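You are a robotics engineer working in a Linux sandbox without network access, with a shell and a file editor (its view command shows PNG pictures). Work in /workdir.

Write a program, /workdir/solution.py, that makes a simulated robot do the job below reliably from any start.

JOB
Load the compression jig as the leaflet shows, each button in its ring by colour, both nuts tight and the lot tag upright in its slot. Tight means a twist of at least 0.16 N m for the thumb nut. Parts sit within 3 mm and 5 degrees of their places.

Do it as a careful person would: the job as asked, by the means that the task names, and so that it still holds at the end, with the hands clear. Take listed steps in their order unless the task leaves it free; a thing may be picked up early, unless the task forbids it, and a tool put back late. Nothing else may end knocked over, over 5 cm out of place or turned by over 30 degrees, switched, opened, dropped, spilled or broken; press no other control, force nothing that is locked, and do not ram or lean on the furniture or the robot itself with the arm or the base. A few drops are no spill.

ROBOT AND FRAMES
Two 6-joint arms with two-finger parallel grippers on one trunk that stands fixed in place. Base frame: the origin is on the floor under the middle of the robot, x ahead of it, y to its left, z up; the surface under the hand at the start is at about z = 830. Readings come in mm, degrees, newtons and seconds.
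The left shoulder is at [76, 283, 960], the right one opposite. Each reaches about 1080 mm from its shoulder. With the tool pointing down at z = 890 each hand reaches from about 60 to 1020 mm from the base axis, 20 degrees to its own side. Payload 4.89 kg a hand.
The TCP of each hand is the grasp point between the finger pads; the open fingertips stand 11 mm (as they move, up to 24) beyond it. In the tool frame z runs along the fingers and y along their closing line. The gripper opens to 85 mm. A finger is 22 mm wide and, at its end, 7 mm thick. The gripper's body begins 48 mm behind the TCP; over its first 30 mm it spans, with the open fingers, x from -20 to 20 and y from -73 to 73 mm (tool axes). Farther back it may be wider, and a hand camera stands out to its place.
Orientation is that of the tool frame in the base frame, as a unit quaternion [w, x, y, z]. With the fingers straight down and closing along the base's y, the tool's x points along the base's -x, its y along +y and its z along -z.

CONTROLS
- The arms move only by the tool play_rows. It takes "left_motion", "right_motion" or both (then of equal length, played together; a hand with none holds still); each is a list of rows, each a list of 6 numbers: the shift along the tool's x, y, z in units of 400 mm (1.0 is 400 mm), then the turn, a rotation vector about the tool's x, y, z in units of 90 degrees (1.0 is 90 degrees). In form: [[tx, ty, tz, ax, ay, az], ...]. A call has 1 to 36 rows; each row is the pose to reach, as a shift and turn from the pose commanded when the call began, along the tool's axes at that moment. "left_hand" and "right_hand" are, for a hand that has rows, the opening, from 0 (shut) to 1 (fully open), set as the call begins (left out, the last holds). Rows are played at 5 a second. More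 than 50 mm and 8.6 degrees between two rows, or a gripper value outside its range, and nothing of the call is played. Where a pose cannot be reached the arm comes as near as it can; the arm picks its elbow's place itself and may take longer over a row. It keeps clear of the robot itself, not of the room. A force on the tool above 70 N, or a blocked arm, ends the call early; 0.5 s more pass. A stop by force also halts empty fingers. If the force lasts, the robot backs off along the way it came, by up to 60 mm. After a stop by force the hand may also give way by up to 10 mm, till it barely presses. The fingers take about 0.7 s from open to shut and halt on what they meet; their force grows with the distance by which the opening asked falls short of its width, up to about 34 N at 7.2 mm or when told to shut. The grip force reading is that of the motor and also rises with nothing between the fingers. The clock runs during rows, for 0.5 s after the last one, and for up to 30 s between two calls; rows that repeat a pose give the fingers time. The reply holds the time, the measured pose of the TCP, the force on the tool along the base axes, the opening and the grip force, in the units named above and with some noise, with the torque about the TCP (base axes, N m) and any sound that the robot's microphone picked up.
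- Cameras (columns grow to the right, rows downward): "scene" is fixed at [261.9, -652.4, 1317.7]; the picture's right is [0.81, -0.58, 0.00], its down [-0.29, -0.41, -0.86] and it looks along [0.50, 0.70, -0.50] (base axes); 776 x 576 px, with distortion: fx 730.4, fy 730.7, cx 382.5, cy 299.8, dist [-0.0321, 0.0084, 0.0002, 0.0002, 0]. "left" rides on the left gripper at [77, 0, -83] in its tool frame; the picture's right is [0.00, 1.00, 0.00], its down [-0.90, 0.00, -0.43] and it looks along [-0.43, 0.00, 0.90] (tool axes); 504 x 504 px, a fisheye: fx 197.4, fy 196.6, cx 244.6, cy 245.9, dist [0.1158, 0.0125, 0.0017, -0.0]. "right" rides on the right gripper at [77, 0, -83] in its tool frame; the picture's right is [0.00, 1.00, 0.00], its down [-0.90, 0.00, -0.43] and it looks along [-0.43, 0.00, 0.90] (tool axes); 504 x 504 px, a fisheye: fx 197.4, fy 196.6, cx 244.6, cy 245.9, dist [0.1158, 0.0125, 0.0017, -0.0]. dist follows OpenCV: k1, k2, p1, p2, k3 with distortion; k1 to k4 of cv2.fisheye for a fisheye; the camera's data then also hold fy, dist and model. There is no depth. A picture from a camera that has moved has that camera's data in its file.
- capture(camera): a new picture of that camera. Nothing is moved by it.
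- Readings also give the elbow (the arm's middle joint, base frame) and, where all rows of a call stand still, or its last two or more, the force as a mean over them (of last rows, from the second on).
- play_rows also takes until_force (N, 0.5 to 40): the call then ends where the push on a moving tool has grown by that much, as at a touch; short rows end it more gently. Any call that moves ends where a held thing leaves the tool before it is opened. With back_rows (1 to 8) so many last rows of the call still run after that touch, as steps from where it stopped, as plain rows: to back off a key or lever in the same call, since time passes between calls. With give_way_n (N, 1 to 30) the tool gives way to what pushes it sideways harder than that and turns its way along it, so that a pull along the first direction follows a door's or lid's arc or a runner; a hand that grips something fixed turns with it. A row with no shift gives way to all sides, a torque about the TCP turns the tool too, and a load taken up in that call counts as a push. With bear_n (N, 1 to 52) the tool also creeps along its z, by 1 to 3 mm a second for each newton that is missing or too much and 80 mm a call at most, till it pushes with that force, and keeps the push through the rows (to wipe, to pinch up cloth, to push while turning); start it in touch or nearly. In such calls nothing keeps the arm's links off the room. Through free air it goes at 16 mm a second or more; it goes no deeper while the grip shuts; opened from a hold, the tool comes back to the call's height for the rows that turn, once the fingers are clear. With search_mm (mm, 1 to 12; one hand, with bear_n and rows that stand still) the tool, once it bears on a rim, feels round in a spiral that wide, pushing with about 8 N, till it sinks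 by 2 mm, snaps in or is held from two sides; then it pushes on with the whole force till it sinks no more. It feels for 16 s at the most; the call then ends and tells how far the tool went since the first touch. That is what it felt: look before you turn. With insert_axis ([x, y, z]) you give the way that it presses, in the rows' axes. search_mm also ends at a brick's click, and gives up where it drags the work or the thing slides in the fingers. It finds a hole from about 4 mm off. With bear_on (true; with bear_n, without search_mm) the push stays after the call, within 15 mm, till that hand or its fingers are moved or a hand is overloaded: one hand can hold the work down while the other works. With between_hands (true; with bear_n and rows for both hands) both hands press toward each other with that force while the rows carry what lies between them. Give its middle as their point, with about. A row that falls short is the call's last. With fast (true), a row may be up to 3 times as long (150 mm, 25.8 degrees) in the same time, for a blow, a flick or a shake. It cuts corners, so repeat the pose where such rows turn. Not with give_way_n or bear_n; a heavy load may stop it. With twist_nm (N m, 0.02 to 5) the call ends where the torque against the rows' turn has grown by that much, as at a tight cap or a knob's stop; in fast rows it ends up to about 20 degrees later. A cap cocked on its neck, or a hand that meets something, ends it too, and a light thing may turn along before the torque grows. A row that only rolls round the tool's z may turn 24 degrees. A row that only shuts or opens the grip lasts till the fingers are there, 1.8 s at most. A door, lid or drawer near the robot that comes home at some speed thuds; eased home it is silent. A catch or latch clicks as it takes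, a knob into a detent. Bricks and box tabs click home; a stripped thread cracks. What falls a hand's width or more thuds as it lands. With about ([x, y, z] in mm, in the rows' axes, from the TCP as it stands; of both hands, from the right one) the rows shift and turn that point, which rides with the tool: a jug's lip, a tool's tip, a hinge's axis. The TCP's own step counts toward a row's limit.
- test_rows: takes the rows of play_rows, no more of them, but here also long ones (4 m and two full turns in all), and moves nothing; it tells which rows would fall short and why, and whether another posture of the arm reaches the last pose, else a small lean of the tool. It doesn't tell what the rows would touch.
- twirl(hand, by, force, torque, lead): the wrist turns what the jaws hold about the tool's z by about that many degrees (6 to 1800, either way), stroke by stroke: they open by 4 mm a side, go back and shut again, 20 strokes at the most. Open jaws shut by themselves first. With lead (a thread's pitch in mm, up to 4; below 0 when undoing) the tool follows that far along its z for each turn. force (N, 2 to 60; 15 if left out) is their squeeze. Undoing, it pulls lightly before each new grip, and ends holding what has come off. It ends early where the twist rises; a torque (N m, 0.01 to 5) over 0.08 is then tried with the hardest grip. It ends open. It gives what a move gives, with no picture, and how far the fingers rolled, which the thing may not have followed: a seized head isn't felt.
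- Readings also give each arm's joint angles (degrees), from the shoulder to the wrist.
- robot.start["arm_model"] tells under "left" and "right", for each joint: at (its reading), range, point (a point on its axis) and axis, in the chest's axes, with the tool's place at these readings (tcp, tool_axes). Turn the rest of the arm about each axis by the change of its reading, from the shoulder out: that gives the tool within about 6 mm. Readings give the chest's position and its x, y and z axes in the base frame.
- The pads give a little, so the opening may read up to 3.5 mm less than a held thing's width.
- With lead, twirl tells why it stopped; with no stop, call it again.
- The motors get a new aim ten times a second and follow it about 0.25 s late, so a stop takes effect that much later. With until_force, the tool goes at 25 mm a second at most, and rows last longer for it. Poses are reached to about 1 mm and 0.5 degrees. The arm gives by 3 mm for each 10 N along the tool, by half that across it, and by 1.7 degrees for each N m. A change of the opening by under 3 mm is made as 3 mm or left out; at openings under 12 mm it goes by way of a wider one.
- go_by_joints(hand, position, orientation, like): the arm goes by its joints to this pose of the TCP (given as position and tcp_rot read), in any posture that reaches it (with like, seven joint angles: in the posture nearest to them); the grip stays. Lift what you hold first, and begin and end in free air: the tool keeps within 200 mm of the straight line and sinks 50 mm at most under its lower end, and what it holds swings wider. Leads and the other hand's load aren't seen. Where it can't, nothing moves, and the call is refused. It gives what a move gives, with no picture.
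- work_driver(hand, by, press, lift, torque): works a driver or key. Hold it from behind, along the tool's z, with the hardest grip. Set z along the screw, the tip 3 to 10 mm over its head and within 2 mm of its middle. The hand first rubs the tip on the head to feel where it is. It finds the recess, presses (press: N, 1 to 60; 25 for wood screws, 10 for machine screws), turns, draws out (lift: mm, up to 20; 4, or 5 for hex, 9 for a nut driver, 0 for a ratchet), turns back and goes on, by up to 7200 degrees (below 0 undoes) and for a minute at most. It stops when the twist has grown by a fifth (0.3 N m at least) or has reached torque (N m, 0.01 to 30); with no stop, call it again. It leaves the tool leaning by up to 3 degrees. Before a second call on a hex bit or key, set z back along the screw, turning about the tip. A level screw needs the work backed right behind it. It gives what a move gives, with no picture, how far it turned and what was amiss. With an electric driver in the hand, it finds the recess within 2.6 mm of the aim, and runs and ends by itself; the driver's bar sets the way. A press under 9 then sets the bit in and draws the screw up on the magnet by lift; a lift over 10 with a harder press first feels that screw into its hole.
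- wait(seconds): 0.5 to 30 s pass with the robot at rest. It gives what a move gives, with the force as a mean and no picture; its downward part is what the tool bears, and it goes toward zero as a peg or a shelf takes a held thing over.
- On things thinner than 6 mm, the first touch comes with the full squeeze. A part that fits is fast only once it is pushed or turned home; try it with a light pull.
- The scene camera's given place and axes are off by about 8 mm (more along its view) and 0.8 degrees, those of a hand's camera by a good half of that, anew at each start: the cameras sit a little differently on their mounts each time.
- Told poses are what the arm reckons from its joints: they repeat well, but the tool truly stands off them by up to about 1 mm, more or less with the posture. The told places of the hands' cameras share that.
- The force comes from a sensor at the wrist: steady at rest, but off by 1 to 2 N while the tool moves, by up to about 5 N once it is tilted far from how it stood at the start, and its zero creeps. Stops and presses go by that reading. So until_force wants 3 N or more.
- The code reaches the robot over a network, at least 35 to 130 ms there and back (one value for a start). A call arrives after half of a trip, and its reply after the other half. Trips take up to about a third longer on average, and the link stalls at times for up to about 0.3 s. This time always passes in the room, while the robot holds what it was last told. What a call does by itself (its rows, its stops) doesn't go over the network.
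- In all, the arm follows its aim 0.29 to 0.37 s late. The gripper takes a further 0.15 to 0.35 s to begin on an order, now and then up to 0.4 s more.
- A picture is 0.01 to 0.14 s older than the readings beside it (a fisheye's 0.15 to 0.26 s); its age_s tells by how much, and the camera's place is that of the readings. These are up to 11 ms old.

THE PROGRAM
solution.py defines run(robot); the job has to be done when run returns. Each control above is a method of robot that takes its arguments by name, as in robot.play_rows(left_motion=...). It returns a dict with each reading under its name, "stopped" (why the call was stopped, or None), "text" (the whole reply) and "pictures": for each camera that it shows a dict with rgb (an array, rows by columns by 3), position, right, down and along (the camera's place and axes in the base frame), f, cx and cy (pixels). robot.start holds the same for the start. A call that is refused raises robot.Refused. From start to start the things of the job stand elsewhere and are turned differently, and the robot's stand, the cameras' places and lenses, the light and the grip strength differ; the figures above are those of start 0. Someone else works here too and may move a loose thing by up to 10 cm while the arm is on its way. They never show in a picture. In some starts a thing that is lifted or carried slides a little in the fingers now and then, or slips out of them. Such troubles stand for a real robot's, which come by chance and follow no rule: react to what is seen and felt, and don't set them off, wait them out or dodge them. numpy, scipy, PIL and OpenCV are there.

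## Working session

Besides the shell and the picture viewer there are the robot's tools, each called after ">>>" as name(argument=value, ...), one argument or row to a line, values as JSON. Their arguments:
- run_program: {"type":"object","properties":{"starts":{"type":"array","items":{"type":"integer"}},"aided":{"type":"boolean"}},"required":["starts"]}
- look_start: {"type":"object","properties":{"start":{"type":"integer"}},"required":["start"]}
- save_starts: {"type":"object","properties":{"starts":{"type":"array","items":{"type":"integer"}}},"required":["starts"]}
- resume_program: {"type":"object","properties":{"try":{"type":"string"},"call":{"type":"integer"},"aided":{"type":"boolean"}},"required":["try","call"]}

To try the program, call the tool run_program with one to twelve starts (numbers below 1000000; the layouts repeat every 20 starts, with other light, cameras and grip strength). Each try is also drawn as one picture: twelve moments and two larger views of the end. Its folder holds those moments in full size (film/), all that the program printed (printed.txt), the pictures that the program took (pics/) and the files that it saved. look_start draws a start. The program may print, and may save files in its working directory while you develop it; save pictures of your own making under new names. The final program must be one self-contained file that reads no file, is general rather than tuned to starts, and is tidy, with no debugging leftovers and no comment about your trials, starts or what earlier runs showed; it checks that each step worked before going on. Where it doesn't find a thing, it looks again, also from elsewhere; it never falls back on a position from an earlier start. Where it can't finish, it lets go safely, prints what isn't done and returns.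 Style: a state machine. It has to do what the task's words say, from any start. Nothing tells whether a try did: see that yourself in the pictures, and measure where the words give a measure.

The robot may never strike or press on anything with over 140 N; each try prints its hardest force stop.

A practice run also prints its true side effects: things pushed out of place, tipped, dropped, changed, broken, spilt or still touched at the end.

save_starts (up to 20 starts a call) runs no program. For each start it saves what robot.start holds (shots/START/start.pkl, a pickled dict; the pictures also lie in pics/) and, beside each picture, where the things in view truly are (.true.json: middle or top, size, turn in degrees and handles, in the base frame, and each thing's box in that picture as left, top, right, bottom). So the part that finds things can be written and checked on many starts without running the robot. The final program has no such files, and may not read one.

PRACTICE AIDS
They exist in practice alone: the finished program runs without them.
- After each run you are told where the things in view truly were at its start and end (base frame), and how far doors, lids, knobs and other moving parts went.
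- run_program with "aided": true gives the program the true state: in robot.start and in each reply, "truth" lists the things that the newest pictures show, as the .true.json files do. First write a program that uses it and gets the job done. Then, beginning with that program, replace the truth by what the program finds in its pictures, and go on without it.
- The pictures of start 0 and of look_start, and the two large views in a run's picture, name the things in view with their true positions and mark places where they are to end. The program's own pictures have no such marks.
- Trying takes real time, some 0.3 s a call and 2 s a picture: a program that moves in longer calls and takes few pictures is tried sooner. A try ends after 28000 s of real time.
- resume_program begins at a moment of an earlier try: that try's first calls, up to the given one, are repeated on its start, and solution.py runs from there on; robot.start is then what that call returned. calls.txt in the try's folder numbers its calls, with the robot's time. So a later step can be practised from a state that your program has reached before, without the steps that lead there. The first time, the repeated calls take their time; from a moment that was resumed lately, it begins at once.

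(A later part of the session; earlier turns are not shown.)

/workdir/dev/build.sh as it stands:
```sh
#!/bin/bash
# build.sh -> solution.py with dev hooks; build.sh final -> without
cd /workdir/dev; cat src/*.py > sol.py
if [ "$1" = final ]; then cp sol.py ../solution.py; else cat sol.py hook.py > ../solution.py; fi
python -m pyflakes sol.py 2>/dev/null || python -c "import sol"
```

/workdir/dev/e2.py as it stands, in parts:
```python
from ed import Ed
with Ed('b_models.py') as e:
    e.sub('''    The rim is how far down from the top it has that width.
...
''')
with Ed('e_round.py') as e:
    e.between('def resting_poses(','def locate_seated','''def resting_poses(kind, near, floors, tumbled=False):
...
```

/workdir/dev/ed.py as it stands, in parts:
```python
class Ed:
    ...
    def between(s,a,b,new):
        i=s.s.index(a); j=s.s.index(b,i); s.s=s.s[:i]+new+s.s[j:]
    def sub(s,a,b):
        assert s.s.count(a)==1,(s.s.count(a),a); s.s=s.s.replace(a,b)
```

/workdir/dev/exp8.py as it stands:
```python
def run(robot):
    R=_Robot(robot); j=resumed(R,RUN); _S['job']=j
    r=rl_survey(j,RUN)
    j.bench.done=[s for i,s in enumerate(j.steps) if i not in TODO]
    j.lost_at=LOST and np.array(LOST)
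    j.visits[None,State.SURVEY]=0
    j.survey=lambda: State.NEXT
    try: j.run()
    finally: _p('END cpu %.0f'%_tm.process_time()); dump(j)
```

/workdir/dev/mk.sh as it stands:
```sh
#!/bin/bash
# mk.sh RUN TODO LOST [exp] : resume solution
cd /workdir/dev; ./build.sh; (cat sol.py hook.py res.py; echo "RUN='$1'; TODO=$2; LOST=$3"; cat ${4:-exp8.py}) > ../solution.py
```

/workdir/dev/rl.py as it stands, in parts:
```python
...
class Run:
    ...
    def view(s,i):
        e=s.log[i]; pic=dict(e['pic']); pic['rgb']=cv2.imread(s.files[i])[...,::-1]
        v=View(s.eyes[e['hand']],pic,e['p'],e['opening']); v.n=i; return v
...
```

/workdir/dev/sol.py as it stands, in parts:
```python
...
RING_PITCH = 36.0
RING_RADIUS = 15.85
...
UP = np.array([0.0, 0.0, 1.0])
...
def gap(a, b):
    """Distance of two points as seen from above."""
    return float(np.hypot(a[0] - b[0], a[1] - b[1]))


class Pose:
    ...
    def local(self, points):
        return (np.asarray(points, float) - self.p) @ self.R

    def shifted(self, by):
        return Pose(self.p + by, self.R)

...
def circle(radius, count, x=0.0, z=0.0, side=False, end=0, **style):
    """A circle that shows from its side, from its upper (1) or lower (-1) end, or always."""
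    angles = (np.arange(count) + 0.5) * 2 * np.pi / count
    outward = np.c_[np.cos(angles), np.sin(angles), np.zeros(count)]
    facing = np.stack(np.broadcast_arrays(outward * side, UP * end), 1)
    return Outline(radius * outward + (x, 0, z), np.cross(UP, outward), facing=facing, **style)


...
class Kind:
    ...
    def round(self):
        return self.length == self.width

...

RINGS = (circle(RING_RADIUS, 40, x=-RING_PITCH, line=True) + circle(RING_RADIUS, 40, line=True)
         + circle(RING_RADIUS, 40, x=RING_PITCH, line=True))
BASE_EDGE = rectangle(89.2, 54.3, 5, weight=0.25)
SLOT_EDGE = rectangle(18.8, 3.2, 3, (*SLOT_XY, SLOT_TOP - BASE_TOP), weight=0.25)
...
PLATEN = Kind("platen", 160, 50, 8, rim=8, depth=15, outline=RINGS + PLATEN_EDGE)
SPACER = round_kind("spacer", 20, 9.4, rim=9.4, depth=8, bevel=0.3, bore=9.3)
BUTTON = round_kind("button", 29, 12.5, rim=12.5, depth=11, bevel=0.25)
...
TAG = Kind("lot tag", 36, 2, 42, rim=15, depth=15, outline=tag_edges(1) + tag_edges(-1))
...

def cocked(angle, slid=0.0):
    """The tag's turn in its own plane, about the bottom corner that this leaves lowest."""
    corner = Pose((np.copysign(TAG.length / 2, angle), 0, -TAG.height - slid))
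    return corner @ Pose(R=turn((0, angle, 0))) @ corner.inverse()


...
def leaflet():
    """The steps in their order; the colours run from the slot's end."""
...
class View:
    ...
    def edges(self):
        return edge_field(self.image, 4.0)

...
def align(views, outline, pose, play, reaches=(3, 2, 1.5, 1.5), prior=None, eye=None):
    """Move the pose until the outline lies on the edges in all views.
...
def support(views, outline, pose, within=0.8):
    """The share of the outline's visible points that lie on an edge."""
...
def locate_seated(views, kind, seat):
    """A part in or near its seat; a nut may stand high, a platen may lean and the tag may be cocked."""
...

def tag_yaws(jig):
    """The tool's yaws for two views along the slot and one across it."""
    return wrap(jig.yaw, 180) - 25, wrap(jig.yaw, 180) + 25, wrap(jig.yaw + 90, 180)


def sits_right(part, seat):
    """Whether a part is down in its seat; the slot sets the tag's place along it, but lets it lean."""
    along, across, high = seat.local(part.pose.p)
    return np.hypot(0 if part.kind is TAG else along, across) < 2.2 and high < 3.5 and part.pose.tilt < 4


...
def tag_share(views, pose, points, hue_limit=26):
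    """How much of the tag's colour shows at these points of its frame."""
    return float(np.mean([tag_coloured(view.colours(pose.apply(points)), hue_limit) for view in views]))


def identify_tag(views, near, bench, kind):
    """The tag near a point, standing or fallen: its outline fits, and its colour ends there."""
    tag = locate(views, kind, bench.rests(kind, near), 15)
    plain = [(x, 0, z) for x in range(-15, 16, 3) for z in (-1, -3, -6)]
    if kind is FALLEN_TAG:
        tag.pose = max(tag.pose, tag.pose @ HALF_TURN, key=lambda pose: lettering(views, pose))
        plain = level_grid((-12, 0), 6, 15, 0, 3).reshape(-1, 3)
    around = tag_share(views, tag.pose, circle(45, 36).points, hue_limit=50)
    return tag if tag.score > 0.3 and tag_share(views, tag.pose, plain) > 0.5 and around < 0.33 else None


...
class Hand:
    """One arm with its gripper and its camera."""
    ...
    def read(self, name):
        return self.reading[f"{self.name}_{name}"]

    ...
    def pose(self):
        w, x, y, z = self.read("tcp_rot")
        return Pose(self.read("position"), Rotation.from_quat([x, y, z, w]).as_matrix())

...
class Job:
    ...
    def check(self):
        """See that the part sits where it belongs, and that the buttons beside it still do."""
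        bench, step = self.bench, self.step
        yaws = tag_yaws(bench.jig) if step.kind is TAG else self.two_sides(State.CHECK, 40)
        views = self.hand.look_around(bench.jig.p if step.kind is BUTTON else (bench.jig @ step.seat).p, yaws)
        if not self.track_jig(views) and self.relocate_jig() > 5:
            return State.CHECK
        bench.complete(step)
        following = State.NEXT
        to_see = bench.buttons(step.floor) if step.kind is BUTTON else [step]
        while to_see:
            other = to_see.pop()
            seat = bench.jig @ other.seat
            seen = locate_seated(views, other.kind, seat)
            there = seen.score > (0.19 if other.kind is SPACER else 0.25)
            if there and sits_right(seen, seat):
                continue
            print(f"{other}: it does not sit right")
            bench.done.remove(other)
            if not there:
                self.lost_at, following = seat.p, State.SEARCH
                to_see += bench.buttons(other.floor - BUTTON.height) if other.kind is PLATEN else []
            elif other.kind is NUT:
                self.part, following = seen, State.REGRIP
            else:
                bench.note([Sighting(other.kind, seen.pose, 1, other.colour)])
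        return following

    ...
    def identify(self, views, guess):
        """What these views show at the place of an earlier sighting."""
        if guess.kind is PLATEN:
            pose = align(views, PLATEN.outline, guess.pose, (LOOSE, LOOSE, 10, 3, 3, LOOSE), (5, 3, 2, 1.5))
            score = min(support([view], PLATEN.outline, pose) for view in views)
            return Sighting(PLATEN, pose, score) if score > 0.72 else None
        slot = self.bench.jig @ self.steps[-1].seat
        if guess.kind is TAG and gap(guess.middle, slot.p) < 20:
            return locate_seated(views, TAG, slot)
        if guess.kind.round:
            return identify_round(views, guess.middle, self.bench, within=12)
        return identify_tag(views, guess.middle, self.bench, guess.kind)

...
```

>>> resume_program(
  try="runs/059_start114",
  call=189,
  aided=true,
)

```text
start 114: the program ran to its end; ended at 505 s after 31 calls; force stops 0; side effects: sj spacer11 is still touched; picture: runs/063_start114/film.png
truly, at the start (base frame, mm): compression jig middle [780.0, 0.0, 865.0], turned -90.0 degrees; steel spacer middle [871.0, 18.0, 835.0], turned -82.0 degrees; steel spacer middle [548.0, 80.0, 835.0], turned -80.0 degrees; test button middle [913.0, 242.0, 836.0], turned -167.0 degrees; test button middle [792.0, 229.0, 844.0], turned -89.0 degrees; test button middle [698.0, 391.0, 836.0], turned 9.0 degrees; platen middle [761.0, -239.0, 850.0], turned -89.0 degrees; steel spacer middle [592.0, 104.0, 835.0], turned -45.0 degrees; steel spacer middle [864.0, -50.0, 835.0], turned 102.0 degrees; test button middle [771.0, 123.0, 844.0], turned -79.0 degrees; test button middle [860.0, 202.0, 844.0], turned 23.0 degrees; test button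 middle [925.0, 346.0, 836.0], turned 25.0 degrees; platen middle [849.0, -237.0, 850.0], turned -89.0 degrees; lot tag middle [860.0, -362.0, 859.0], turned 1.0 degrees; thumb nut middle [595.0, -139.0, 838.0], turned -3.0 degrees; thumb nut middle [712.0, -364.0, 846.0], turned -111.0 degrees
truly, at the end (base frame, mm): compression jig middle [780.0, 0.0, 865.0], turned -90.0 degrees; steel spacer middle [781.0, -66.0, 873.0], turned -3.0 degrees; steel spacer middle [780.0, -65.0, 853.0], turned 150.0 degrees; platen middle [780.0, 1.0, 864.0], turned -90.0 degrees; steel spacer middle [429.0, -400.0, 1058.0], turned 102.0 degrees; test button middle [771.0, 124.0, 844.0], turned -79.0 degrees; test button middle [860.0, 202.0, 844.0], turned 23.0 degrees; test button middle [925.0, 346.0, 836.0], turned 25.0 degrees; platen middle [849.0, -237.0, 850.0], turned -89.0 degrees; lot tag middle [860.0, -362.0, 859.0], turned 1.0 degrees; thumb nut middle [595.0, -139.0, 838.0], turned -3.0 degrees; thumb nut middle [712.0, -364.0, 846.0], turned -111.0 degrees
```

```bash
cd /workdir/dev; cut -c1-130 ../runs/063_start114/trace.txt | sed -n '4,60p'
```

```text
== SEARCH [spacer at +66 mm, 20 mm over the base] view 0 cpu 1
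   2 play_ r [780.3  66.  966.1] w 19.7 F [-0.1  0.1  0. ]   
   3 play_ r [ 430.2 -400.6 1078.6] w 19.7 F [-0.2  0.4 -0.1]   
   4 play_ l [ 810.9    8.5 1009.9] w 85.3 F [-0.2  0.5 -0.4]   
   6 play_ l [ 897.9   13.6 1010. ] w 85.3 F [ 0.   0.5 -0.2]   
   8 play_ l [ 898.3   23.8 1010.6] w 85.3 F [ 0.3 -0.1  0.1]   
   10 play_ l [ 899.4   33.4 1010.1] w 85.3 F [ 0.8 -0.1 -0.5]   
   12 play_ l [ 811.3   28.3 1008.9] w 85.3 F [ 0.1  0.  -0.3]   
  jig [780.7   0.3 848. ] -90.05
  stock platen  [ 848.4 -236.9  848.7] tilt 0 yaw -88.8 s 0.98
  stock button yellow [859.9 201.1 844. ] tilt 0 yaw -3.4 s 0.79
  stock spacer  [871.2  18.7 834.2] tilt 0 yaw 0.3 s 0.75
  stock button red [771.8 123.6 844.1] tilt 0 yaw -0.4 s 0.68
== NEXT [spacer at +66 mm, 20 mm over the base] view 5 cpu 11
== FIND [spacer at +66 mm, 20 mm over the base] view 5 cpu 11
   14 play_ l [866.4  20.8 966.5] w 85.3 F [0.  0.2 0.2]   
   16 play_ l [867.   21.3 965.7] w 85.3 F [ 0.4 -0.2  0.1]   
    identify_round -> spacer  [870.8  18.5 834.3] tilt 0 yaw 0.3 s 0.74
== PICK [spacer at +66 mm, 20 mm over the base] view 7 cpu 11
   18 play_ l [864.2  19.3 965.8] w 34.5 F [ 0.1  0.4 -0.6]   
   19 play_ l [867.3  18.1 854.9] w 34.5 F [-0.3  0.4  0.7] {'until_force': 4.0}  
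   20 play_ l [867.3  18.2 854.9] w 20.0 F [-0.2  0.5  0.6]   
   21 play_ l [864.6  19.7 942.2] w 20.0 F [-0.3  0.2 -0.6]   
  held [-3.6  0.  15.9] tilt 0.3
== CARRY [spacer at +66 mm, 20 mm over the base] view 7 cpu 11
   22 play_ l [780.8 -69.  943.1] w 20.0 F [ 0.2  0.3 -0.2]   
    locate_held -> spacer  [780.7 -65.2 921.6] tilt 2 yaw 89.5 s 0.31
    jig True 1.00 [780.7   0.3] -90.05 truth [([781.0, -65.0, 923.0], 0)]
  held [-3.7  0.2 16.8] tilt 0.1
== FIT [spacer at +66 mm, 20 mm over the base] view 8 cpu 11
   24 play_ l [780.8 -68.9 943. ] w 20.0 F [0.  0.6 0.2]   
   25 play_ l [780.6 -69.9 909.3] w 20.0 F [-0.3  0.4  0. ] {'until_force': 4.0}  TOUCH
   26 play_ l [780.5 -69.7 892.7] w 20.0 F [-1.2  0.9  7.3] {'bear_n': 8}  
   27 play_ l [780.5 -69.7 892.8] w 20.0 F [-1.3  0.7  5.8]   
   28 play_ l [780.5 -69.7 893.1] w 20.0 F [-0.5  0.7  2.2] {'until_force': 4.0}  TOUCH
   29 play_ l [780.4 -69.7 892.1] w 30.7 F [-0.4  0.8  0.2]   
   30 play_ l [780.6 -70.1 966.2] w 30.7 F [-0.2  0.1  0. ]   
== NEXT [spacer at +66 mm, 20 mm over the base] view 8 cpu 11
== FINISH [spacer at +66 mm, 20 mm over the base] view 8 cpu 11
   31 play_ l [ 430.9  400.4 1080.7] w 30.7 F [-0.1 -0.2  0. ]   
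END cpu 11
```

```bash
cd /workdir/dev; (cat <<'EOF'
_sr=Hand.spare_reach
Hand.spare_reach=lambda self,pose:_sr(self,pose)-(70 if pose.p[0]>845 else 0)
EOF
cat exp8.py) > exp20.py; ./mk.sh 059_start114 "[7,8,9]" "(871,18,900)" exp20.py 2>&1 | tail -1
```

```text
(no output)
```

>>> resume_program(
  try="runs/059_start114",
  call=196,
  aided=true,
)

```text
start 114: the program ran to its end; ended at 871 s after 183 calls; force stops 0; side effects: none; picture: runs/064_start114/film.png
truly, at the start (base frame, mm): compression jig middle [780.0, 0.0, 865.0], turned -90.0 degrees; steel spacer middle [871.0, 18.0, 835.0], turned -82.0 degrees; steel spacer middle [548.0, 80.0, 835.0], turned -80.0 degrees; test button middle [913.0, 242.0, 836.0], turned -167.0 degrees; test button middle [792.0, 229.0, 844.0], turned -89.0 degrees; test button middle [698.0, 391.0, 836.0], turned 9.0 degrees; platen middle [761.0, -239.0, 850.0], turned -89.0 degrees; steel spacer middle [592.0, 104.0, 835.0], turned -45.0 degrees; steel spacer middle [864.0, -50.0, 835.0], turned 102.0 degrees; test button middle [771.0, 123.0, 844.0], turned -79.0 degrees; test button middle [860.0, 202.0, 844.0], turned 23.0 degrees; test button middle [925.0, 346.0, 836.0], turned 25.0 degrees; platen middle [849.0, -237.0, 850.0], turned -89.0 degrees; lot tag middle [860.0, -362.0, 859.0], turned 1.0 degrees; thumb nut middle [595.0, -139.0, 838.0], turned -3.0 degrees; thumb nut middle [712.0, -364.0, 846.0], turned -111.0 degrees
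truly, at the end (base frame, mm): compression jig middle [780.0, 0.0, 865.0], turned -90.0 degrees; steel spacer middle [780.0, -66.0, 873.0], turned 10.0 degrees; steel spacer middle [780.0, -65.0, 853.0], turned 150.0 degrees; platen middle [780.0, 0.0, 864.0], turned -90.0 degrees; steel spacer middle [780.0, 67.0, 873.0], turned 12.0 degrees; test button middle [782.0, 36.0, 875.0], turned 40.0 degrees; test button middle [781.0, 1.0, 875.0], turned 113.0 degrees; test button middle [780.0, -36.0, 875.0], turned 124.0 degrees; platen middle [849.0, -237.0, 850.0], turned -89.0 degrees; lot tag middle [860.0, -362.0, 859.0], turned 1.0 degrees; thumb nut middle [595.0, -139.0, 838.0], turned -3.0 degrees; thumb nut middle [712.0, -364.0, 846.0], turned -111.0 degrees
green button at +36 mm, 20 mm over the base: it does not sit right
```

```bash
cd /workdir/dev; grep -v "stock\|jig " ../runs/064_start114/trace.txt | cut -c1-110 | awk '/== PICK/{p=1} /== CARRY/{p=0} p||/^==|^!!|->/' | head -70
```

```text
== NEXT [None] view 0 cpu 0
== FIND [spacer at +66 mm, 20 mm over the base] view 0 cpu 0
== SEARCH [spacer at +66 mm, 20 mm over the base] view 0 cpu 0
== NEXT [spacer at +66 mm, 20 mm over the base] view 5 cpu 12
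== FIND [spacer at +66 mm, 20 mm over the base] view 5 cpu 12
    identify_round -> spacer  [870.9  18.3 834.3] tilt 0 yaw -1.1 s 0.77
== PICK [spacer at +66 mm, 20 mm over the base] view 7 cpu 12
   17 play_ l [861.2  18.6 966.1] w 33.6 F [1.4 0.  0. ]   
   18 play_ l [861.   17.5 857.4] w 33.6 F [ 1.7 -0.4  0.8] {'until_force': 4.0}  
   19 play_ l [860.9  17.4 857.8] w 19.7 F [ 1.5 -0.5  1.7]   
   20 play_ l [861.1  17.9 946.6] w 19.7 F [ 1.4 -0.4  0. ]   
  held [-1.1  0.  20.9] tilt 25.3
== SET_ASIDE [spacer at +66 mm, 20 mm over the base] view 7 cpu 12
   21 play_ l [635.2  20.3 947.9] w 19.7 F [ 1.9 -0.4  0. ]   
   22 play_ l [635.7  18.6 858.2] w 19.7 F [ 1.3 -0.6  1.4] {'until_force': 4.0}  TOUCH
   23 play_ l [635.7  18.6 858.3] w 31.3 F [1.3 0.  0.5]   
   24 play_ l [635.7  18.8 965.9] w 31.3 F [ 1.4 -0.6  0.1]   
== FIND [spacer at +66 mm, 20 mm over the base] view 7 cpu 13
   25 play_ l [645.   19.  965.7] w 85.3 F [-0.7 -0.1  0.3]   
   27 play_ l [645.   18.8 965.9] w 85.3 F [-0.8  0.2 -0.1]   
    identify_round -> spacer  [645.9  18.7 834.3] tilt 0 yaw 2.2 s 0.78
== PICK [spacer at +66 mm, 20 mm over the base] view 9 cpu 13
   29 play_ l [645.4  18.8 966.2] w 34.5 F [-0.6  0.3 -0.5]   
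   30 play_ l [646.1  19.1 855.1] w 34.5 F [-0.3  0.3  0.4] {'until_force': 4.0}  
   31 play_ l [646.   19.  855.1] w 19.7 F [-0.2  0.1  0.5]   
   32 play_ l [645.7  20.2 942.5] w 19.7 F [-0.5  0.1 -0.2]   
  held [ 0.2  0.  16.1] tilt 0.3
== CARRY [spacer at +66 mm, 20 mm over the base] view 9 cpu 13
    locate_held -> spacer  [779.7 -67.  921.8] tilt 3 yaw 89.8 s 0.27
== FIT [spacer at +66 mm, 20 mm over the base] view 10 cpu 13
== NEXT [spacer at +66 mm, 20 mm over the base] view 10 cpu 13
== FIND [red button at -36 mm, 20 mm over the base] view 10 cpu 13
    identify_round -> button red [771.1 123.5 844. ] tilt 0 yaw -1.5 s 0.71
== PICK [red button at -36 mm, 20 mm over the base] view 12 cpu 14
   46 play_ l [768.9 125.  966.4] w 43.2 F [-0.2  0.  -0.1]   
   47 play_ l [768.1 124.3 862.6] w 43.2 F [-0.1  0.2  0.1] {'until_force': 4.0}  
   48 play_ l [768.2 124.3 862.8] w 27.5 F [-0.1  0.1  0.7]   
   49 play_ l [766.9 124.2 941.4] w 27.5 F [-0.3  0.2 -0.7]   
  held [-3.   0.  12.3] tilt 0.3
== CARRY [red button at -36 mm, 20 mm over the base] view 12 cpu 14
    locate_held -> button  [780.6  37.  922.3] tilt 0 yaw 89.4 s 0.42
== FIT [red button at -36 mm, 20 mm over the base] view 13 cpu 14
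== CHECK [red button at -36 mm, 20 mm over the base] view 13 cpu 14
    locate_seated -> button  [781.4  35.9 874.2] tilt 0 yaw -90.2 s 0.57
    locate_seated -> button  [775.7 -35.5 874.6] tilt 0 yaw -90.2 s 0.30
== NEXT [red button at -36 mm, 20 mm over the base] view 15 cpu 14
== FIND [yellow button at +0 mm, 20 mm over the base] view 15 cpu 14
    identify_round -> button yellow [859.4 201.5 843.9] tilt 0 yaw 0.9 s 0.73
== PICK [yellow button at +0 mm, 20 mm over the base] view 17 cpu 14
   64 play_ l [852.6 202.4 965.8] w 43.5 F [ 0.7 -0.3 -0.1]   
   65 play_ l [856.6 202.  862.8] w 43.5 F [-0.2  0.   0.4] {'until_force': 4.0}  
   66 play_ l [856.6 202.  862.8] w 27.5 F [-0.5  0.4  0. ]   
   67 play_ l [854.7 202.1 942. ] w 27.5 F [ 0.8  0.4 -0.9]   
  held [-2.7  0.  12.7] tilt 0.3
== CARRY [yellow button at +0 mm, 20 mm over the base] view 17 cpu 15
    locate_held -> button  [779.4   0.6 921.3] tilt 0 yaw 89.5 s 0.49
== FIT [yellow button at +0 mm, 20 mm over the base] view 18 cpu 15
== CHECK [yellow button at +0 mm, 20 mm over the base] view 18 cpu 15
    locate_seated -> button  [780.1   0.6 874.4] tilt 0 yaw -90.2 s 0.67
    locate_seated -> button  [781.3  35.9 874.2] tilt 0 yaw -90.2 s 0.64
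== NEXT [yellow button at +0 mm, 20 mm over the base] view 20 cpu 15
== FIND [green button at +36 mm, 20 mm over the base] view 20 cpu 15
    identify_round -> None
== FIND [green button at +36 mm, 20 mm over the base] view 22 cpu 15
    identify_round -> None
== FIND [green button at +36 mm, 20 mm over the base] view 26 cpu 16
== SEARCH [green button at +36 mm, 20 mm over the base] view 26 cpu 16
== NEXT [green button at +36 mm, 20 mm over the base] view 31 cpu 25
== FIND [green button at +36 mm, 20 mm over the base] view 31 cpu 25
== SEARCH [green button at +36 mm, 20 mm over the base] view 31 cpu 25
```

```bash
cd /workdir/runs; grep -h "locate_seated -> button" 055*/trace.txt 056*/trace.txt 046*/trace.txt 045*/trace.txt 042*/trace.txt | awk '{print $NF}' | sort -n | awk '{a[NR]=$1} END{print NR; for(i=1;i<=30;i++) printf "%s ",a[i]; print ""; print a[int(NR/2)]}'
grep "locate_seated -> button" 055*/trace.txt 056*/trace.txt 046*/trace.txt 045*/trace.txt 042*/trace.txt | awk '$NF<0.4' | cut -c1-120
cd ../dev; cat > x8.py <<'EOF'
from rl import *
import multiprocessing as mp
cv2.setNumThreads(1)
def one(d):
    r=Run(d); S=leaflet(); out=[]
    for k in (2,3,8,9):
        g=[i for i,e in enumerate(r.log) if e['state']=='check' and e['step']==k][:2]
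        if len(g)<2: continue
        V=[r.view(i) for i in g]
        for s in S[k+1:(5 if k<5 else 11)]:
            seat=r.jig@s.seat; f=locate_seated(V,BUTTON,seat); out.append((round(float(f.score),2),round(gap(f.pose.p,seat.p),1)))
    return out
if __name__=='__main__':
    ds=[d for a in sys.argv[1:] for d in sorted(glob.glob('/workdir/runs/%s*'%a))]
    with mp.Pool(2) as P: O=sorted([x for o in P.imap(one,ds) for x in o],reverse=True)
    print(len(O),O[:14]); print([x for x in O if x[1]<2.5][:10])
EOF
python3 x8.py 056 055 042
```

```text
383
0.25 0.28 0.31 0.32 0.36 0.39 0.44 0.48 0.50 0.54 0.54 0.54 0.54 0.54 0.54 0.55 0.55 0.55 0.56 0.56 0.56 0.56 0.56 0.56 0.56 0.57 0.57 0.57 0.57 0.58 
0.68
055_start64/trace.txt:    locate_seated -> button  [624.2  15.9 853.8] tilt 0 yaw -169.8 s 0.32
055_start68/trace.txt:    locate_seated -> button  [716.6 106.2 874.8] tilt 0 yaw 57.5 s 0.25
055_start87/trace.txt:    locate_seated -> button  [779.9  85.9 854.4] tilt 0 yaw -90.1 s 0.36
055_start87/trace.txt:    locate_seated -> button  [780.1  86.  854.4] tilt 0 yaw -90.1 s 0.39
046_start64/trace.txt:    locate_seated -> button  [624.5  14.8 854.1] tilt 0 yaw -169.8 s 0.31
046_start68/trace.txt:    locate_seated -> button  [715.8 106.3 874.7] tilt 0 yaw 57.6 s 0.28
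120 [(0.39, 2.7), (0.38, 3.1), (0.37, 5.1), (0.37, 4.3), (0.37, 3.4), (0.37, 3.1), (0.37, 2.5), (0.37, 1.7), (0.36, 3.7), (0.36, 2.8), (0.36, 1.2), (0.36, 0.9), (0.35, 7.0), (0.35, 4.3)]
[(0.37, 1.7), (0.36, 1.2), (0.36, 0.9), (0.35, 1.5), (0.35, 1.2), (0.35, 1.0), (0.34, 2.0), (0.34, 0.8), (0.33, 1.0), (0.31, 1.2)]
```

```bash
cd /workdir/dev; cat > x9.py <<'EOF'
from rl import *
import multiprocessing as mp
cv2.setNumThreads(1)
RING=circle(RING_RADIUS,40,line=True)
def ring_shows(V,seat):
    floor=seat.shifted(-BUTTON.height*UP)
    return support(V,RING,align(V,RING,floor,(1,1,0.3,0.01,0.01,0.01),(2,1.5)))
def one(d):
    r=Run(d); S=leaflet(); out=[]
    for k in (2,3,4,8,9,10):
        g=[i for i,e in enumerate(r.log) if e['state']=='check' and e['step']==k][-2:]
        if len(g)<2: continue
        V=[r.view(i) for i in g]
        for n in ((2,3,4) if k<5 else (8,9,10)):
            seat=r.jig@S[n].seat; f=locate_seated(V,BUTTON,seat); out.append((n<=k,round(float(ring_shows(V,seat)),2),round(float(f.score),2)))
    return out
if __name__=='__main__':
    ds=[d for a in sys.argv[1:] for d in sorted(glob.glob('/workdir/runs/%s*'%a))]
    with mp.Pool(2) as P: O=[x for o in P.imap(one,ds) for x in o]
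    A=sorted([x[1:] for x in O if x[0]],reverse=True); B=sorted([x[1:] for x in O if not x[0]])
    print('full',len(A),A[:12]); print('empty',len(B),B[:16])
EOF
python3 x9.py 056 055 042 045 039
```

```text
full 366 [(0.74, 0.66), (0.69, 0.7), (0.69, 0.68), (0.69, 0.59), (0.69, 0.58), (0.68, 0.72), (0.68, 0.72), (0.68, 0.67), (0.68, 0.59), (0.68, 0.55), (0.68, 0.54), (0.68, 0.54)]
empty 183 [(0.97, 0.33), (0.97, 0.35), (0.99, 0.3), (0.99, 0.31), (0.99, 0.31), (0.99, 0.33), (0.99, 0.33), (0.99, 0.34), (1.0, 0.25), (1.0, 0.26), (1.0, 0.26), (1.0, 0.27), (1.0, 0.27), (1.0, 0.27), (1.0, 0.27), (1.0, 0.28)]
```

```bash
cd /workdir/dev; cat > /tmp/e7.py <<'EOF'
import sys; sys.path.insert(0,'/workdir/dev')
from ed import Ed
with Ed('b_models.py') as e:
    e.sub('''RINGS = (circle(RING_RADIUS, 40, x=-RING_PITCH, line=True) + circle(RING_RADIUS, 40, line=True)
         + circle(RING_RADIUS, 40, x=RING_PITCH, line=True))
''','''RING = circle(RING_RADIUS, 40, line=True)
RINGS = circle(RING_RADIUS, 40, x=-RING_PITCH, line=True) + RING + circle(RING_RADIUS, 40, x=RING_PITCH, line=True)
''')
with Ed('e_round.py') as e:
    e.sub('''def tag_yaws(jig):''','''def is_there(views, part, seat):
    """Whether what was fitted at a seat is the part; a button's ring is much like it, but shows all round."""
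    if part.kind is BUTTON:
        ring = align(views, RING, seat.shifted(-BUTTON.height * UP), (1, 1, 0.3, 0.01, 0.01, 0.01), (2, 1.5))
        if support(views, RING, ring) > 0.86:
            return False
    return part.score > (0.19 if part.kind is SPACER else 0.25)


def tag_yaws(jig):''')
with Ed('h_job.py') as e:
    e.sub('there = seen.score > (0.19 if other.kind is SPACER else 0.25)','there = is_there(views, seen, seat)')
EOF
python3 /tmp/e7.py; cat src/*.py > sol.py; awk 'length>118' sol.py
cat > x10.py <<'EOF'
from rl import *
import multiprocessing as mp
cv2.setNumThreads(1)
def one(d):
    r=Run(d); S=leaflet(); out=[]
    def chk(k): return [i for i,e in enumerate(r.log) if e['state']=='check' and e['step']==k][-2:]
    cal=[i for i,e in enumerate(r.log) if e['state']=='survey' and e['p'][2]<1030][-5:]
    for name,g,steps in (('spacer0 empty',cal[:2],(0,1)),('spacer0 full',chk(2),(0,1)),('spacer1 empty',chk(5),(6,7)),('spacer1 full',chk(8),(6,7)),('platen0 empty',chk(4),(5,)),('platen1 empty',chk(10),(11,)),('platen full',chk(5),(5,)),('platen full',chk(11),(11,)),
                         ('nut empty',chk(11),(12,13)),('nut full',chk(12),(12,)),('nut full',chk(13),(13,)),('tag empty',chk(12),(14,)),('tag full',[i for i,e in enumerate(r.log) if e['state']=='check' and e['step']==14][-3:],(14,))):
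        if len(g)<2: continue
        V=[r.view(i) for i in g]
        for n in steps:
            seat=r.jig@S[n].seat; f=locate_seated(V,S[n].kind,seat); out.append((name,round(float(f.score),2),bool(is_there(V,f,seat)),bool(sits_right(f,seat))))
    return out
if __name__=='__main__':
    ds=[d for a in sys.argv[1:] for d in sorted(glob.glob('/workdir/runs/%s*'%a))]
    with mp.Pool(2) as P: O=[x for o in P.imap(one,ds) for x in o]
    for n in sorted({x[0] for x in O}):
        L=sorted([x[1:] for x in O if x[0]==n]); print(n,len(L),'there',sum(x[1] for x in L),'passes',sum(x[1] and x[2] for x in L),[x[0] for x in (L[-8:] if 'empty' in n else L[:8])],'median',L[len(L)//2][0])
EOF
python3 x10.py 056 055 042 045 039
```

```text
nut empty 60 there 0 passes 0 [0.14, 0.14, 0.15, 0.16, 0.16, 0.17, 0.17, 0.19] median 0.11
nut full 59 there 59 passes 59 [0.41, 0.45, 0.52, 0.53, 0.53, 0.53, 0.54, 0.54] median 0.6
platen full 61 there 61 passes 61 [0.33, 0.33, 0.35, 0.35, 0.37, 0.37, 0.38, 0.38] median 0.42
platen0 empty 31 there 10 passes 4 [0.28, 0.28, 0.29, 0.29, 0.29, 0.3, 0.31, 0.31] median 0.23
platen1 empty 30 there 8 passes 0 [0.25, 0.26, 0.26, 0.26, 0.27, 0.27, 0.28, 0.28] median 0.23
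spacer0 empty 64 there 1 passes 0 [0.13, 0.13, 0.14, 0.14, 0.15, 0.17, 0.17, 0.2] median 0.09
spacer0 full 62 there 61 passes 60 [0.17, 0.19, 0.19, 0.19, 0.2, 0.22, 0.22, 0.22] median 0.3
spacer1 empty 62 there 0 passes 0 [0.14, 0.14, 0.14, 0.14, 0.14, 0.14, 0.15, 0.15] median 0.12
spacer1 full 60 there 52 passes 52 [0.1, 0.13, 0.15, 0.16, 0.16, 0.17, 0.19, 0.19] median 0.28
tag empty 30 there 20 passes 0 [0.52, 0.53, 0.56, 0.6, 0.61, 0.65, 0.72, 0.72] median 0.44
tag full 29 there 29 passes 27 [0.62, 0.63, 0.63, 0.66, 0.67, 0.67, 0.69, 0.69] median 0.72
```

```bash
cd /workdir/dev
sed -e 's/out.append((name,round(float(f.score),2),/v=support(V,PLATEN.outline,f.pose) if S[n].kind is PLATEN else tag_share(V,f.pose,[(x,0,z) for x in range(-15,16,3) for z in (-1,-3,-6)]) if S[n].kind is TAG else 0; out.append((name,round(float(v),2),/' -e 's/for n in sorted({x\[0\] for x in O}):/for n in sorted({x[0] for x in O if x[0][0] in "pt"}):/' x10.py > x11.py; python3 x11.py 056 055 042 045 039; grep -h -B1 -A4 "locate_seated -> platen" ../runs/0{46,51,52,53,54,55}*/trace.txt | grep "locate_seated -> platen" | awk '$NF<0.34 || $(NF-4)>1' | cut -c1-100
```

```text
platen full 61 there 61 passes 61 [0.91, 0.92, 0.92, 0.92, 0.92, 0.92, 0.93, 0.93] median 0.95
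platen0 empty 31 there 10 passes 4 [0.39, 0.41, 0.41, 0.41, 0.45, 0.46, 0.5, 0.51] median 0.34
platen1 empty 30 there 8 passes 0 [0.31, 0.31, 0.31, 0.31, 0.32, 0.33, 0.34, 0.34] median 0.27
tag empty 30 there 20 passes 0 [0.0, 0.0, 0.0, 0.0, 0.0, 0.0, 0.0, 0.0] median 0.0
tag full 29 there 29 passes 27 [0.93, 0.99, 1.0, 1.0, 1.0, 1.0, 1.0, 1.0] median 1.0
```

```bash
cd /workdir/dev; cat > /tmp/e8.py <<'EOF'
import sys; sys.path.insert(0,'/workdir/dev')
from ed import Ed
with Ed('b_models.py') as e:
    e.sub('''

def cocked(''','''TAG_FACE = [(x, 0, z) for x in range(-15, 16, 3) for z in (-1, -3, -6)]  # plain colour, above the lettering


def cocked(''')
with Ed('e_round.py') as e:
    e.between('def is_there(','def tag_yaws(','''def is_there(views, part, seat):
    """Whether what was fitted at a seat is the part, and not the seat's own ring or edges."""
    if part.kind is BUTTON:
        ring = align(views, RING, seat.shifted(-BUTTON.height * UP), (1, 1, 0.3, 0.01, 0.01, 0.01), (2, 1.5))
        if support(views, RING, ring) > 0.86:
            return False
    if part.kind is TAG and tag_share(views, part.pose, TAG_FACE) < 0.3:
        return False
    return part.score > (0.19 if part.kind is SPACER else 0.25)


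''')
    e.sub('def sits_right(part, seat):','def sits_right(views, part, seat):')
    e.sub('''    along, across, high = seat.local(part.pose.p)
''','''    if part.kind is PLATEN and support(views, PLATEN.outline, part.pose) < 0.6:
        return False
    along, across, high = seat.local(part.pose.p)
''')
    e.sub('plain = [(x, 0, z) for x in range(-15, 16, 3) for z in (-1, -3, -6)]','plain = TAG_FACE')
with Ed('h_job.py') as e:
    e.sub('sits_right(seen, seat)','sits_right(views, seen, seat)')
    e.sub('''            return locate_seated(views, TAG, slot)
''','''            tag = locate_seated(views, TAG, slot)
            return tag if is_there(views, tag, slot) else None
''')
EOF
python3 /tmp/e8.py; ./build.sh 2>&1 | grep -v pyflakes; awk 'length>118' sol.py; sed -i 's/sits_right(f,seat)/sits_right(V,f,seat)/' x10.py; python3 x10.py 056 055 042 | cut -c1-60
sed -e '/^_DROPS={/,/^}.get/c\
_DROPS={\
 135:{2:("fit",60),5:("carry",.8),8:("carry",.93),11:("carry",.9),14:("carry",.93)},\
 136:{0:("carry",.93),3:("fit",50),7:("carry",.96),10:("carry",.9),14:("fit",55)},\
 137:{1:("carry",.88),4:("carry",.92),6:("carry",.85),12:("carry",.9),14:("carry",.85)},\
 138:{0:("carry",.8),2:("carry",.85),9:("fit",45),13:("carry",.95),14:("carry",.99)},\
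}.get(int(_os.getcwd().split("start")[-1]),{})' exp15.py > exp21.py; cat exp21.py >> ../solution.py; python3 -c "import ast;ast.parse(open('/workdir/solution.py').read())"
```

```text
nut empty 40 there 0 passes 0 [0.14, 0.14, 0.14, 0.15, 0.16,
nut full 39 there 39 passes 39 [0.41, 0.45, 0.53, 0.53, 0.53
platen full 40 there 40 passes 40 [0.35, 0.37, 0.37, 0.38, 0
platen0 empty 20 there 6 passes 0 [0.24, 0.25, 0.25, 0.28, 0
platen1 empty 20 there 4 passes 0 [0.24, 0.24, 0.24, 0.25, 0
spacer0 empty 40 there 0 passes 0 [0.13, 0.13, 0.13, 0.13, 0
spacer0 full 40 there 39 passes 39 [0.17, 0.19, 0.19, 0.2, 0
spacer1 empty 40 there 0 passes 0 [0.14, 0.14, 0.14, 0.14, 0
spacer1 full 40 there 35 passes 35 [0.1, 0.16, 0.16, 0.17, 0
tag empty 20 there 0 passes 0 [0.45, 0.46, 0.46, 0.49, 0.56,
tag full 19 there 19 passes 17 [0.62, 0.63, 0.66, 0.67, 0.67
```

>>> run_program(
  starts=[135,136,137,138],
  aided=true,
)

```text
start 135: the program ran to its end; ended at 615 s after 258 calls; force stops 0; side effects: none; picture: runs/065_start135/film.png
truly, at the start (base frame, mm): compression jig middle [630.0, -50.0, 865.0], turned -90.0 degrees; steel spacer middle [577.0, 203.0, 843.0], turned -176.0 degrees; steel spacer middle [461.0, 239.0, 835.0], turned -14.0 degrees; test button middle [743.0, 209.0, 844.0], turned -110.0 degrees; test button middle [638.0, 200.0, 844.0], turned 127.0 degrees; test button middle [666.0, 274.0, 844.0], turned -135.0 degrees; platen middle [634.0, -288.0, 850.0], turned -94.0 degrees; steel spacer middle [760.0, -19.0, 835.0], turned 89.0 degrees; steel spacer middle [414.0, -78.0, 835.0], turned -1.0 degrees; test button middle [667.0, 134.0, 844.0], turned -86.0 degrees; test button middle [736.0, 64.0, 836.0], turned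 -25.0 degrees; test button middle [779.0, 302.0, 836.0], turned 92.0 degrees; platen middle [722.0, -295.0, 850.0], turned -94.0 degrees; lot tag middle [720.0, -420.0, 859.0], turned -4.0 degrees; thumb nut middle [407.0, -300.0, 838.0], turned 73.0 degrees; thumb nut middle [648.0, -447.0, 842.0], turned 94.0 degrees
truly, at the end (base frame, mm): compression jig middle [630.0, -50.0, 865.0], turned -90.0 degrees; steel spacer middle [577.0, 203.0, 843.0], turned -176.0 degrees; steel spacer middle [630.0, 16.0, 853.0], turned 46.0 degrees; test button middle [630.0, -11.0, 854.0], turned -81.0 degrees; test button middle [630.0, -50.0, 854.0], turned -165.0 degrees; test button middle [630.0, -85.0, 854.0], turned -116.0 degrees; platen middle [679.0, -56.0, 852.0], turned -88.0 degrees; steel spacer middle [630.0, -115.0, 853.0], turned 162.0 degrees; steel spacer middle [414.0, -78.0, 835.0], turned -1.0 degrees; test button middle [667.0, 134.0, 844.0], turned -86.0 degrees; test button middle [736.0, 64.0, 836.0], turned -25.0 degrees; test button middle [779.0, 302.0, 836.0], turned 92.0 degrees; platen middle [722.0, -295.0, 850.0], turned -94.0 degrees; lot tag middle [720.0, -420.0, 859.0], turned -4.0 degrees; thumb nut middle [407.0, -300.0, 838.0], turned 73.0 degrees; thumb nut middle [648.0, -447.0, 842.0], turned 94.0 degrees
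pink button at -36 mm, 0 mm over the base: dropped on purpose
platen at +0 mm, 12 mm over the base: dropped on purpose
platen at +0 mm, 12 mm over the base: it does not sit right
pink button at -36 mm, 0 mm over the base: it does not sit right
pink button at -36 mm, 0 mm over the base: something is in the way of the fingers
pink button at -36 mm, 0 mm over the base: something is in the way of the fingers
pink button at -36 mm, 0 mm over the base: something is in the way of the fingers
pink button at -36 mm, 0 mm over the base: something is in the way of the fingers
pink button at -36 mm, 0 mm over the base: something is in the way of the fingers
pink button at -36 mm, 0 mm over the base: something is in the way of the fingers
pink button at -36 mm, 0 mm over the base: something is in the way of the fingers
pink button at -36 mm, 0 mm over the base: something is in the way of the fingers
pink button at -36 mm, 0 mm over the base: something is in the way of the fingers
pink button at -36 mm, 0 mm over the base: something is in the way of the fingers
pink button at -36 mm, 0 mm over the base: something is in the way of the fingers
pink button at -36 mm, 0 mm over the base: giving up at PICK
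Not done: pink button at -36 mm, 0 mm over the base
Not done: platen at +0 mm, 12 mm over the base
Not done: spacer at -66 mm, 20 mm over the base
Not done: spacer at +66 mm, 20 mm over the base
Not done: red button at -36 mm, 20 mm over the base
Not done: yellow button at +0 mm, 20 mm over the base
Not done: green button at +36 mm, 20 mm over the base
Not done: platen at +0 mm, 33 mm over the base
Not done: thumb nut at -66 mm, 41 mm over the base
Not done: thumb nut at +66 mm, 41 mm over the base
Not done: lot tag at -62 mm, 0 mm over the base

start 136: the program ran to its end; ended at 1602 s after 573 calls; force stops 0; side effects: none; picture: runs/065_start136/film.png
truly, at the start (base frame, mm): compression jig middle [680.0, 100.0, 865.0], turned -90.0 degrees; steel spacer middle [658.0, 224.0, 839.0], turned 38.0 degrees; steel spacer middle [684.0, 512.0, 835.0], turned -94.0 degrees; test button middle [760.0, 326.0, 844.0], turned -146.0 degrees; test button middle [663.0, 353.0, 844.0], turned 109.0 degrees; test button middle [618.0, 457.0, 841.0], turned 103.0 degrees; platen middle [664.0, -116.0, 850.0], turned -89.0 degrees; steel spacer middle [543.0, 442.0, 835.0], turned -95.0 degrees; steel spacer middle [818.0, 527.0, 835.0], turned -32.0 degrees; test button middle [697.0, 294.0, 844.0], turned 105.0 degrees; test button middle [754.0, 275.0, 844.0], turned -90.0 degrees; test button middle [776.0, 418.0, 844.0], turned 5.0 degrees; platen middle [752.0, -115.0, 850.0], turned -89.0 degrees; lot tag middle [762.0, -240.0, 859.0], turned 1.0 degrees; thumb nut middle [685.0, -359.0, 838.0], turned 37.0 degrees; thumb nut middle [753.0, -331.0, 838.0], turned -95.0 degrees
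truly, at the end (base frame, mm): compression jig middle [680.0, 100.0, 865.0], turned -90.0 degrees; steel spacer middle [680.0, 34.0, 873.0], turned 179.0 degrees; steel spacer middle [680.0, 166.0, 853.0], turned 12.0 degrees; platen middle [681.0, 100.0, 864.0], turned -90.0 degrees; steel spacer middle [681.0, 166.0, 873.0], turned -36.0 degrees; platen middle [680.0, 100.0, 885.0], turned -90.0 degrees; lot tag middle [634.0, 162.0, 869.0], turned 90.0 degrees; thumb nut middle [680.0, 166.0, 898.0], turned 41.0 degrees; thumb nut middle [680.0, 34.0, 898.0], turned -115.0 degrees; parts board middle [690.0, 340.0, 834.0], turned -90.0 degrees; parts board middle [700.0, -141.0, 840.0], turned -89.0 degrees
spacer at -66 mm, 0 mm over the base: dropped on purpose
spacer at -66 mm, 0 mm over the base: it does not sit right
white button at +0 mm, 0 mm over the base: dropped on purpose
spacer at +66 mm, 20 mm over the base: dropped on purpose
spacer at +66 mm, 20 mm over the base: it does not sit right
green button at +36 mm, 20 mm over the base: dropped on purpose
green button at +36 mm, 20 mm over the base: it does not sit right
lot tag at -62 mm, 0 mm over the base: dropped on purpose
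lot tag at -62 mm, 0 mm over the base: it does not sit right

start 137: the program ran to its end; ended at 2066 s after 807 calls; force stops 0; side effects: none; picture: runs/065_start137/film.png
truly, at the start (base frame, mm): compression jig middle [688.0, 70.0, 865.0], turned 172.0 degrees; steel spacer middle [737.0, 458.0, 835.0], turned -154.0 degrees; steel spacer middle [558.0, 427.0, 835.0], turned 161.0 degrees; test button middle [837.0, 330.0, 836.0], turned -163.0 degrees; test button middle [727.0, 294.0, 844.0], turned -18.0 degrees; test button middle [605.0, 442.0, 836.0], turned 89.0 degrees; platen middle [580.0, -171.0, 850.0], turned -114.0 degrees; steel spacer middle [550.0, 169.0, 835.0], turned 145.0 degrees; steel spacer middle [796.0, 174.0, 835.0], turned -70.0 degrees; test button middle [698.0, 225.0, 844.0], turned -90.0 degrees; test button middle [745.0, 173.0, 842.0], turned 2.0 degrees; test button middle [743.0, 373.0, 844.0], turned 4.0 degrees; platen middle [660.0, -208.0, 850.0], turned -114.0 degrees; lot tag middle [616.0, -325.0, 859.0], turned -24.0 degrees; thumb nut middle [484.0, -223.0, 842.0], turned -18.0 degrees; thumb nut middle [639.0, -431.0, 838.0], turned -7.0 degrees
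truly, at the end (base frame, mm): compression jig middle [688.0, 70.0, 865.0], turned 172.0 degrees; steel spacer middle [623.0, 80.0, 873.0], turned -134.0 degrees; test button middle [723.0, 64.0, 854.0], turned -172.0 degrees; test button middle [687.0, 69.0, 854.0], turned 3.0 degrees; test button middle [653.0, 75.0, 854.0], turned 26.0 degrees; platen middle [688.0, 70.0, 885.0], turned 172.0 degrees; steel spacer middle [622.0, 80.0, 853.0], turned -116.0 degrees; test button middle [723.0, 66.0, 875.0], turned -98.0 degrees; test button middle [688.0, 71.0, 875.0], turned -81.0 degrees; test button middle [652.0, 76.0, 875.0], turned 85.0 degrees; platen middle [688.0, 70.0, 864.0], turned 172.0 degrees; lot tag middle [733.0, 42.0, 910.0], turned -11.0 degrees; thumb nut middle [623.0, 79.0, 898.0], turned -75.0 degrees; parts board middle [603.0, -209.0, 840.0], turned -114.0 degrees; parts board middle [690.0, 290.0, 834.0], turned -90.0 degrees
spacer at +66 mm, 0 mm over the base: dropped on purpose
spacer at +66 mm, 0 mm over the base: it does not sit right
blue button at +36 mm, 0 mm over the base: dropped on purpose
blue button at +36 mm, 0 mm over the base: it does not sit right
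spacer at -66 mm, 20 mm over the base: dropped on purpose
spacer at -66 mm, 20 mm over the base: it does not sit right
spacer at +66 mm, 20 mm over the base: something is in the way of the fingers
spacer at +66 mm, 20 mm over the base: something is in the way of the fingers
spacer at +66 mm, 20 mm over the base: something is in the way of the fingers
spacer at +66 mm, 20 mm over the base: something is in the way of the fingers
spacer at +66 mm, 20 mm over the base: something is in the way of the fingers
spacer at +66 mm, 20 mm over the base: something is in the way of the fingers
spacer at +66 mm, 20 mm over the base: something is in the way of the fingers
thumb nut at -66 mm, 41 mm over the base: dropped on purpose
thumb nut at -66 mm, 41 mm over the base: it does not sit right
thumb nut at -66 mm, 41 mm over the base: something is in the way of the fingers
thumb nut at -66 mm, 41 mm over the base: something is in the way of the fingers
thumb nut at -66 mm, 41 mm over the base: something is in the way of the fingers
lot tag at -62 mm, 0 mm over the base: dropped on purpose
lot tag at -62 mm, 0 mm over the base: it does not sit right
lot tag at -62 mm, 0 mm over the base: giving up at SEARCH
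Not done: lot tag at -62 mm, 0 mm over the base

start 138: the program ran to its end; ended at 1644 s after 573 calls; force stops 0; side effects: none; picture: runs/065_start138/film.png
truly, at the start (base frame, mm): compression jig middle [670.0, -4.0, 865.0], turned 116.0 degrees; steel spacer middle [564.0, 392.0, 843.0], turned 82.0 degrees; steel spacer middle [772.0, 340.0, 835.0], turned 8.0 degrees; test button middle [681.0, 294.0, 844.0], turned -85.0 degrees; test button middle [625.0, 303.0, 844.0], turned 172.0 degrees; test button middle [619.0, 354.0, 844.0], turned -85.0 degrees; platen middle [604.0, -230.0, 850.0], turned -90.0 degrees; steel spacer middle [599.0, 240.0, 843.0], turned 109.0 degrees; steel spacer middle [520.0, 76.0, 835.0], turned 115.0 degrees; test button middle [605.0, 183.0, 844.0], turned 31.0 degrees; test button middle [731.0, 200.0, 841.0], turned 32.0 degrees; test button middle [760.0, 253.0, 836.0], turned -175.0 degrees; platen middle [692.0, -230.0, 850.0], turned -90.0 degrees; lot tag middle [700.0, -355.0, 859.0], turned 0.0 degrees; thumb nut middle [480.0, -424.0, 838.0], turned -41.0 degrees; thumb nut middle [625.0, -451.0, 838.0], turned -124.0 degrees
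truly, at the end (base frame, mm): compression jig middle [670.0, -4.0, 865.0], turned 116.0 degrees; steel spacer middle [641.0, 55.0, 873.0], turned 10.0 degrees; platen middle [670.0, -4.0, 864.0], turned 116.0 degrees; steel spacer middle [641.0, 55.0, 853.0], turned 44.0 degrees; platen middle [670.0, -4.0, 885.0], turned -64.0 degrees; lot tag middle [739.0, -40.0, 869.0], turned -64.0 degrees; thumb nut middle [641.0, 55.0, 898.0], turned -58.0 degrees; thumb nut middle [699.0, -63.0, 898.0], turned -119.0 degrees; parts board middle [617.0, 289.0, 834.0], turned -85.0 degrees; parts board middle [640.0, -255.0, 840.0], turned -90.0 degrees
spacer at -66 mm, 0 mm over the base: dropped on purpose
spacer at -66 mm, 0 mm over the base: it does not sit right
pink button at -36 mm, 0 mm over the base: dropped on purpose
pink button at -36 mm, 0 mm over the base: it does not sit right
spacer at -66 mm, 20 mm over the base: something is in the way of the fingers
spacer at -66 mm, 20 mm over the base: something is in the way of the fingers
spacer at -66 mm, 20 mm over the base: something is in the way of the fingers
spacer at -66 mm, 20 mm over the base: something is in the way of the fingers
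spacer at -66 mm, 20 mm over the base: something is in the way of the fingers
spacer at -66 mm, 20 mm over the base: something is in the way of the fingers
spacer at -66 mm, 20 mm over the base: something is in the way of the fingers
spacer at -66 mm, 20 mm over the base: something is in the way of the fingers
yellow button at +0 mm, 20 mm over the base: dropped on purpose
thumb nut at +66 mm, 41 mm over the base: dropped on purpose
thumb nut at +66 mm, 41 mm over the base: it does not sit right
lot tag at -62 mm, 0 mm over the base: dropped on purpose
lot tag at -62 mm, 0 mm over the base: it does not sit right
lot tag at -62 mm, 0 mm over the base: it does not sit right
```

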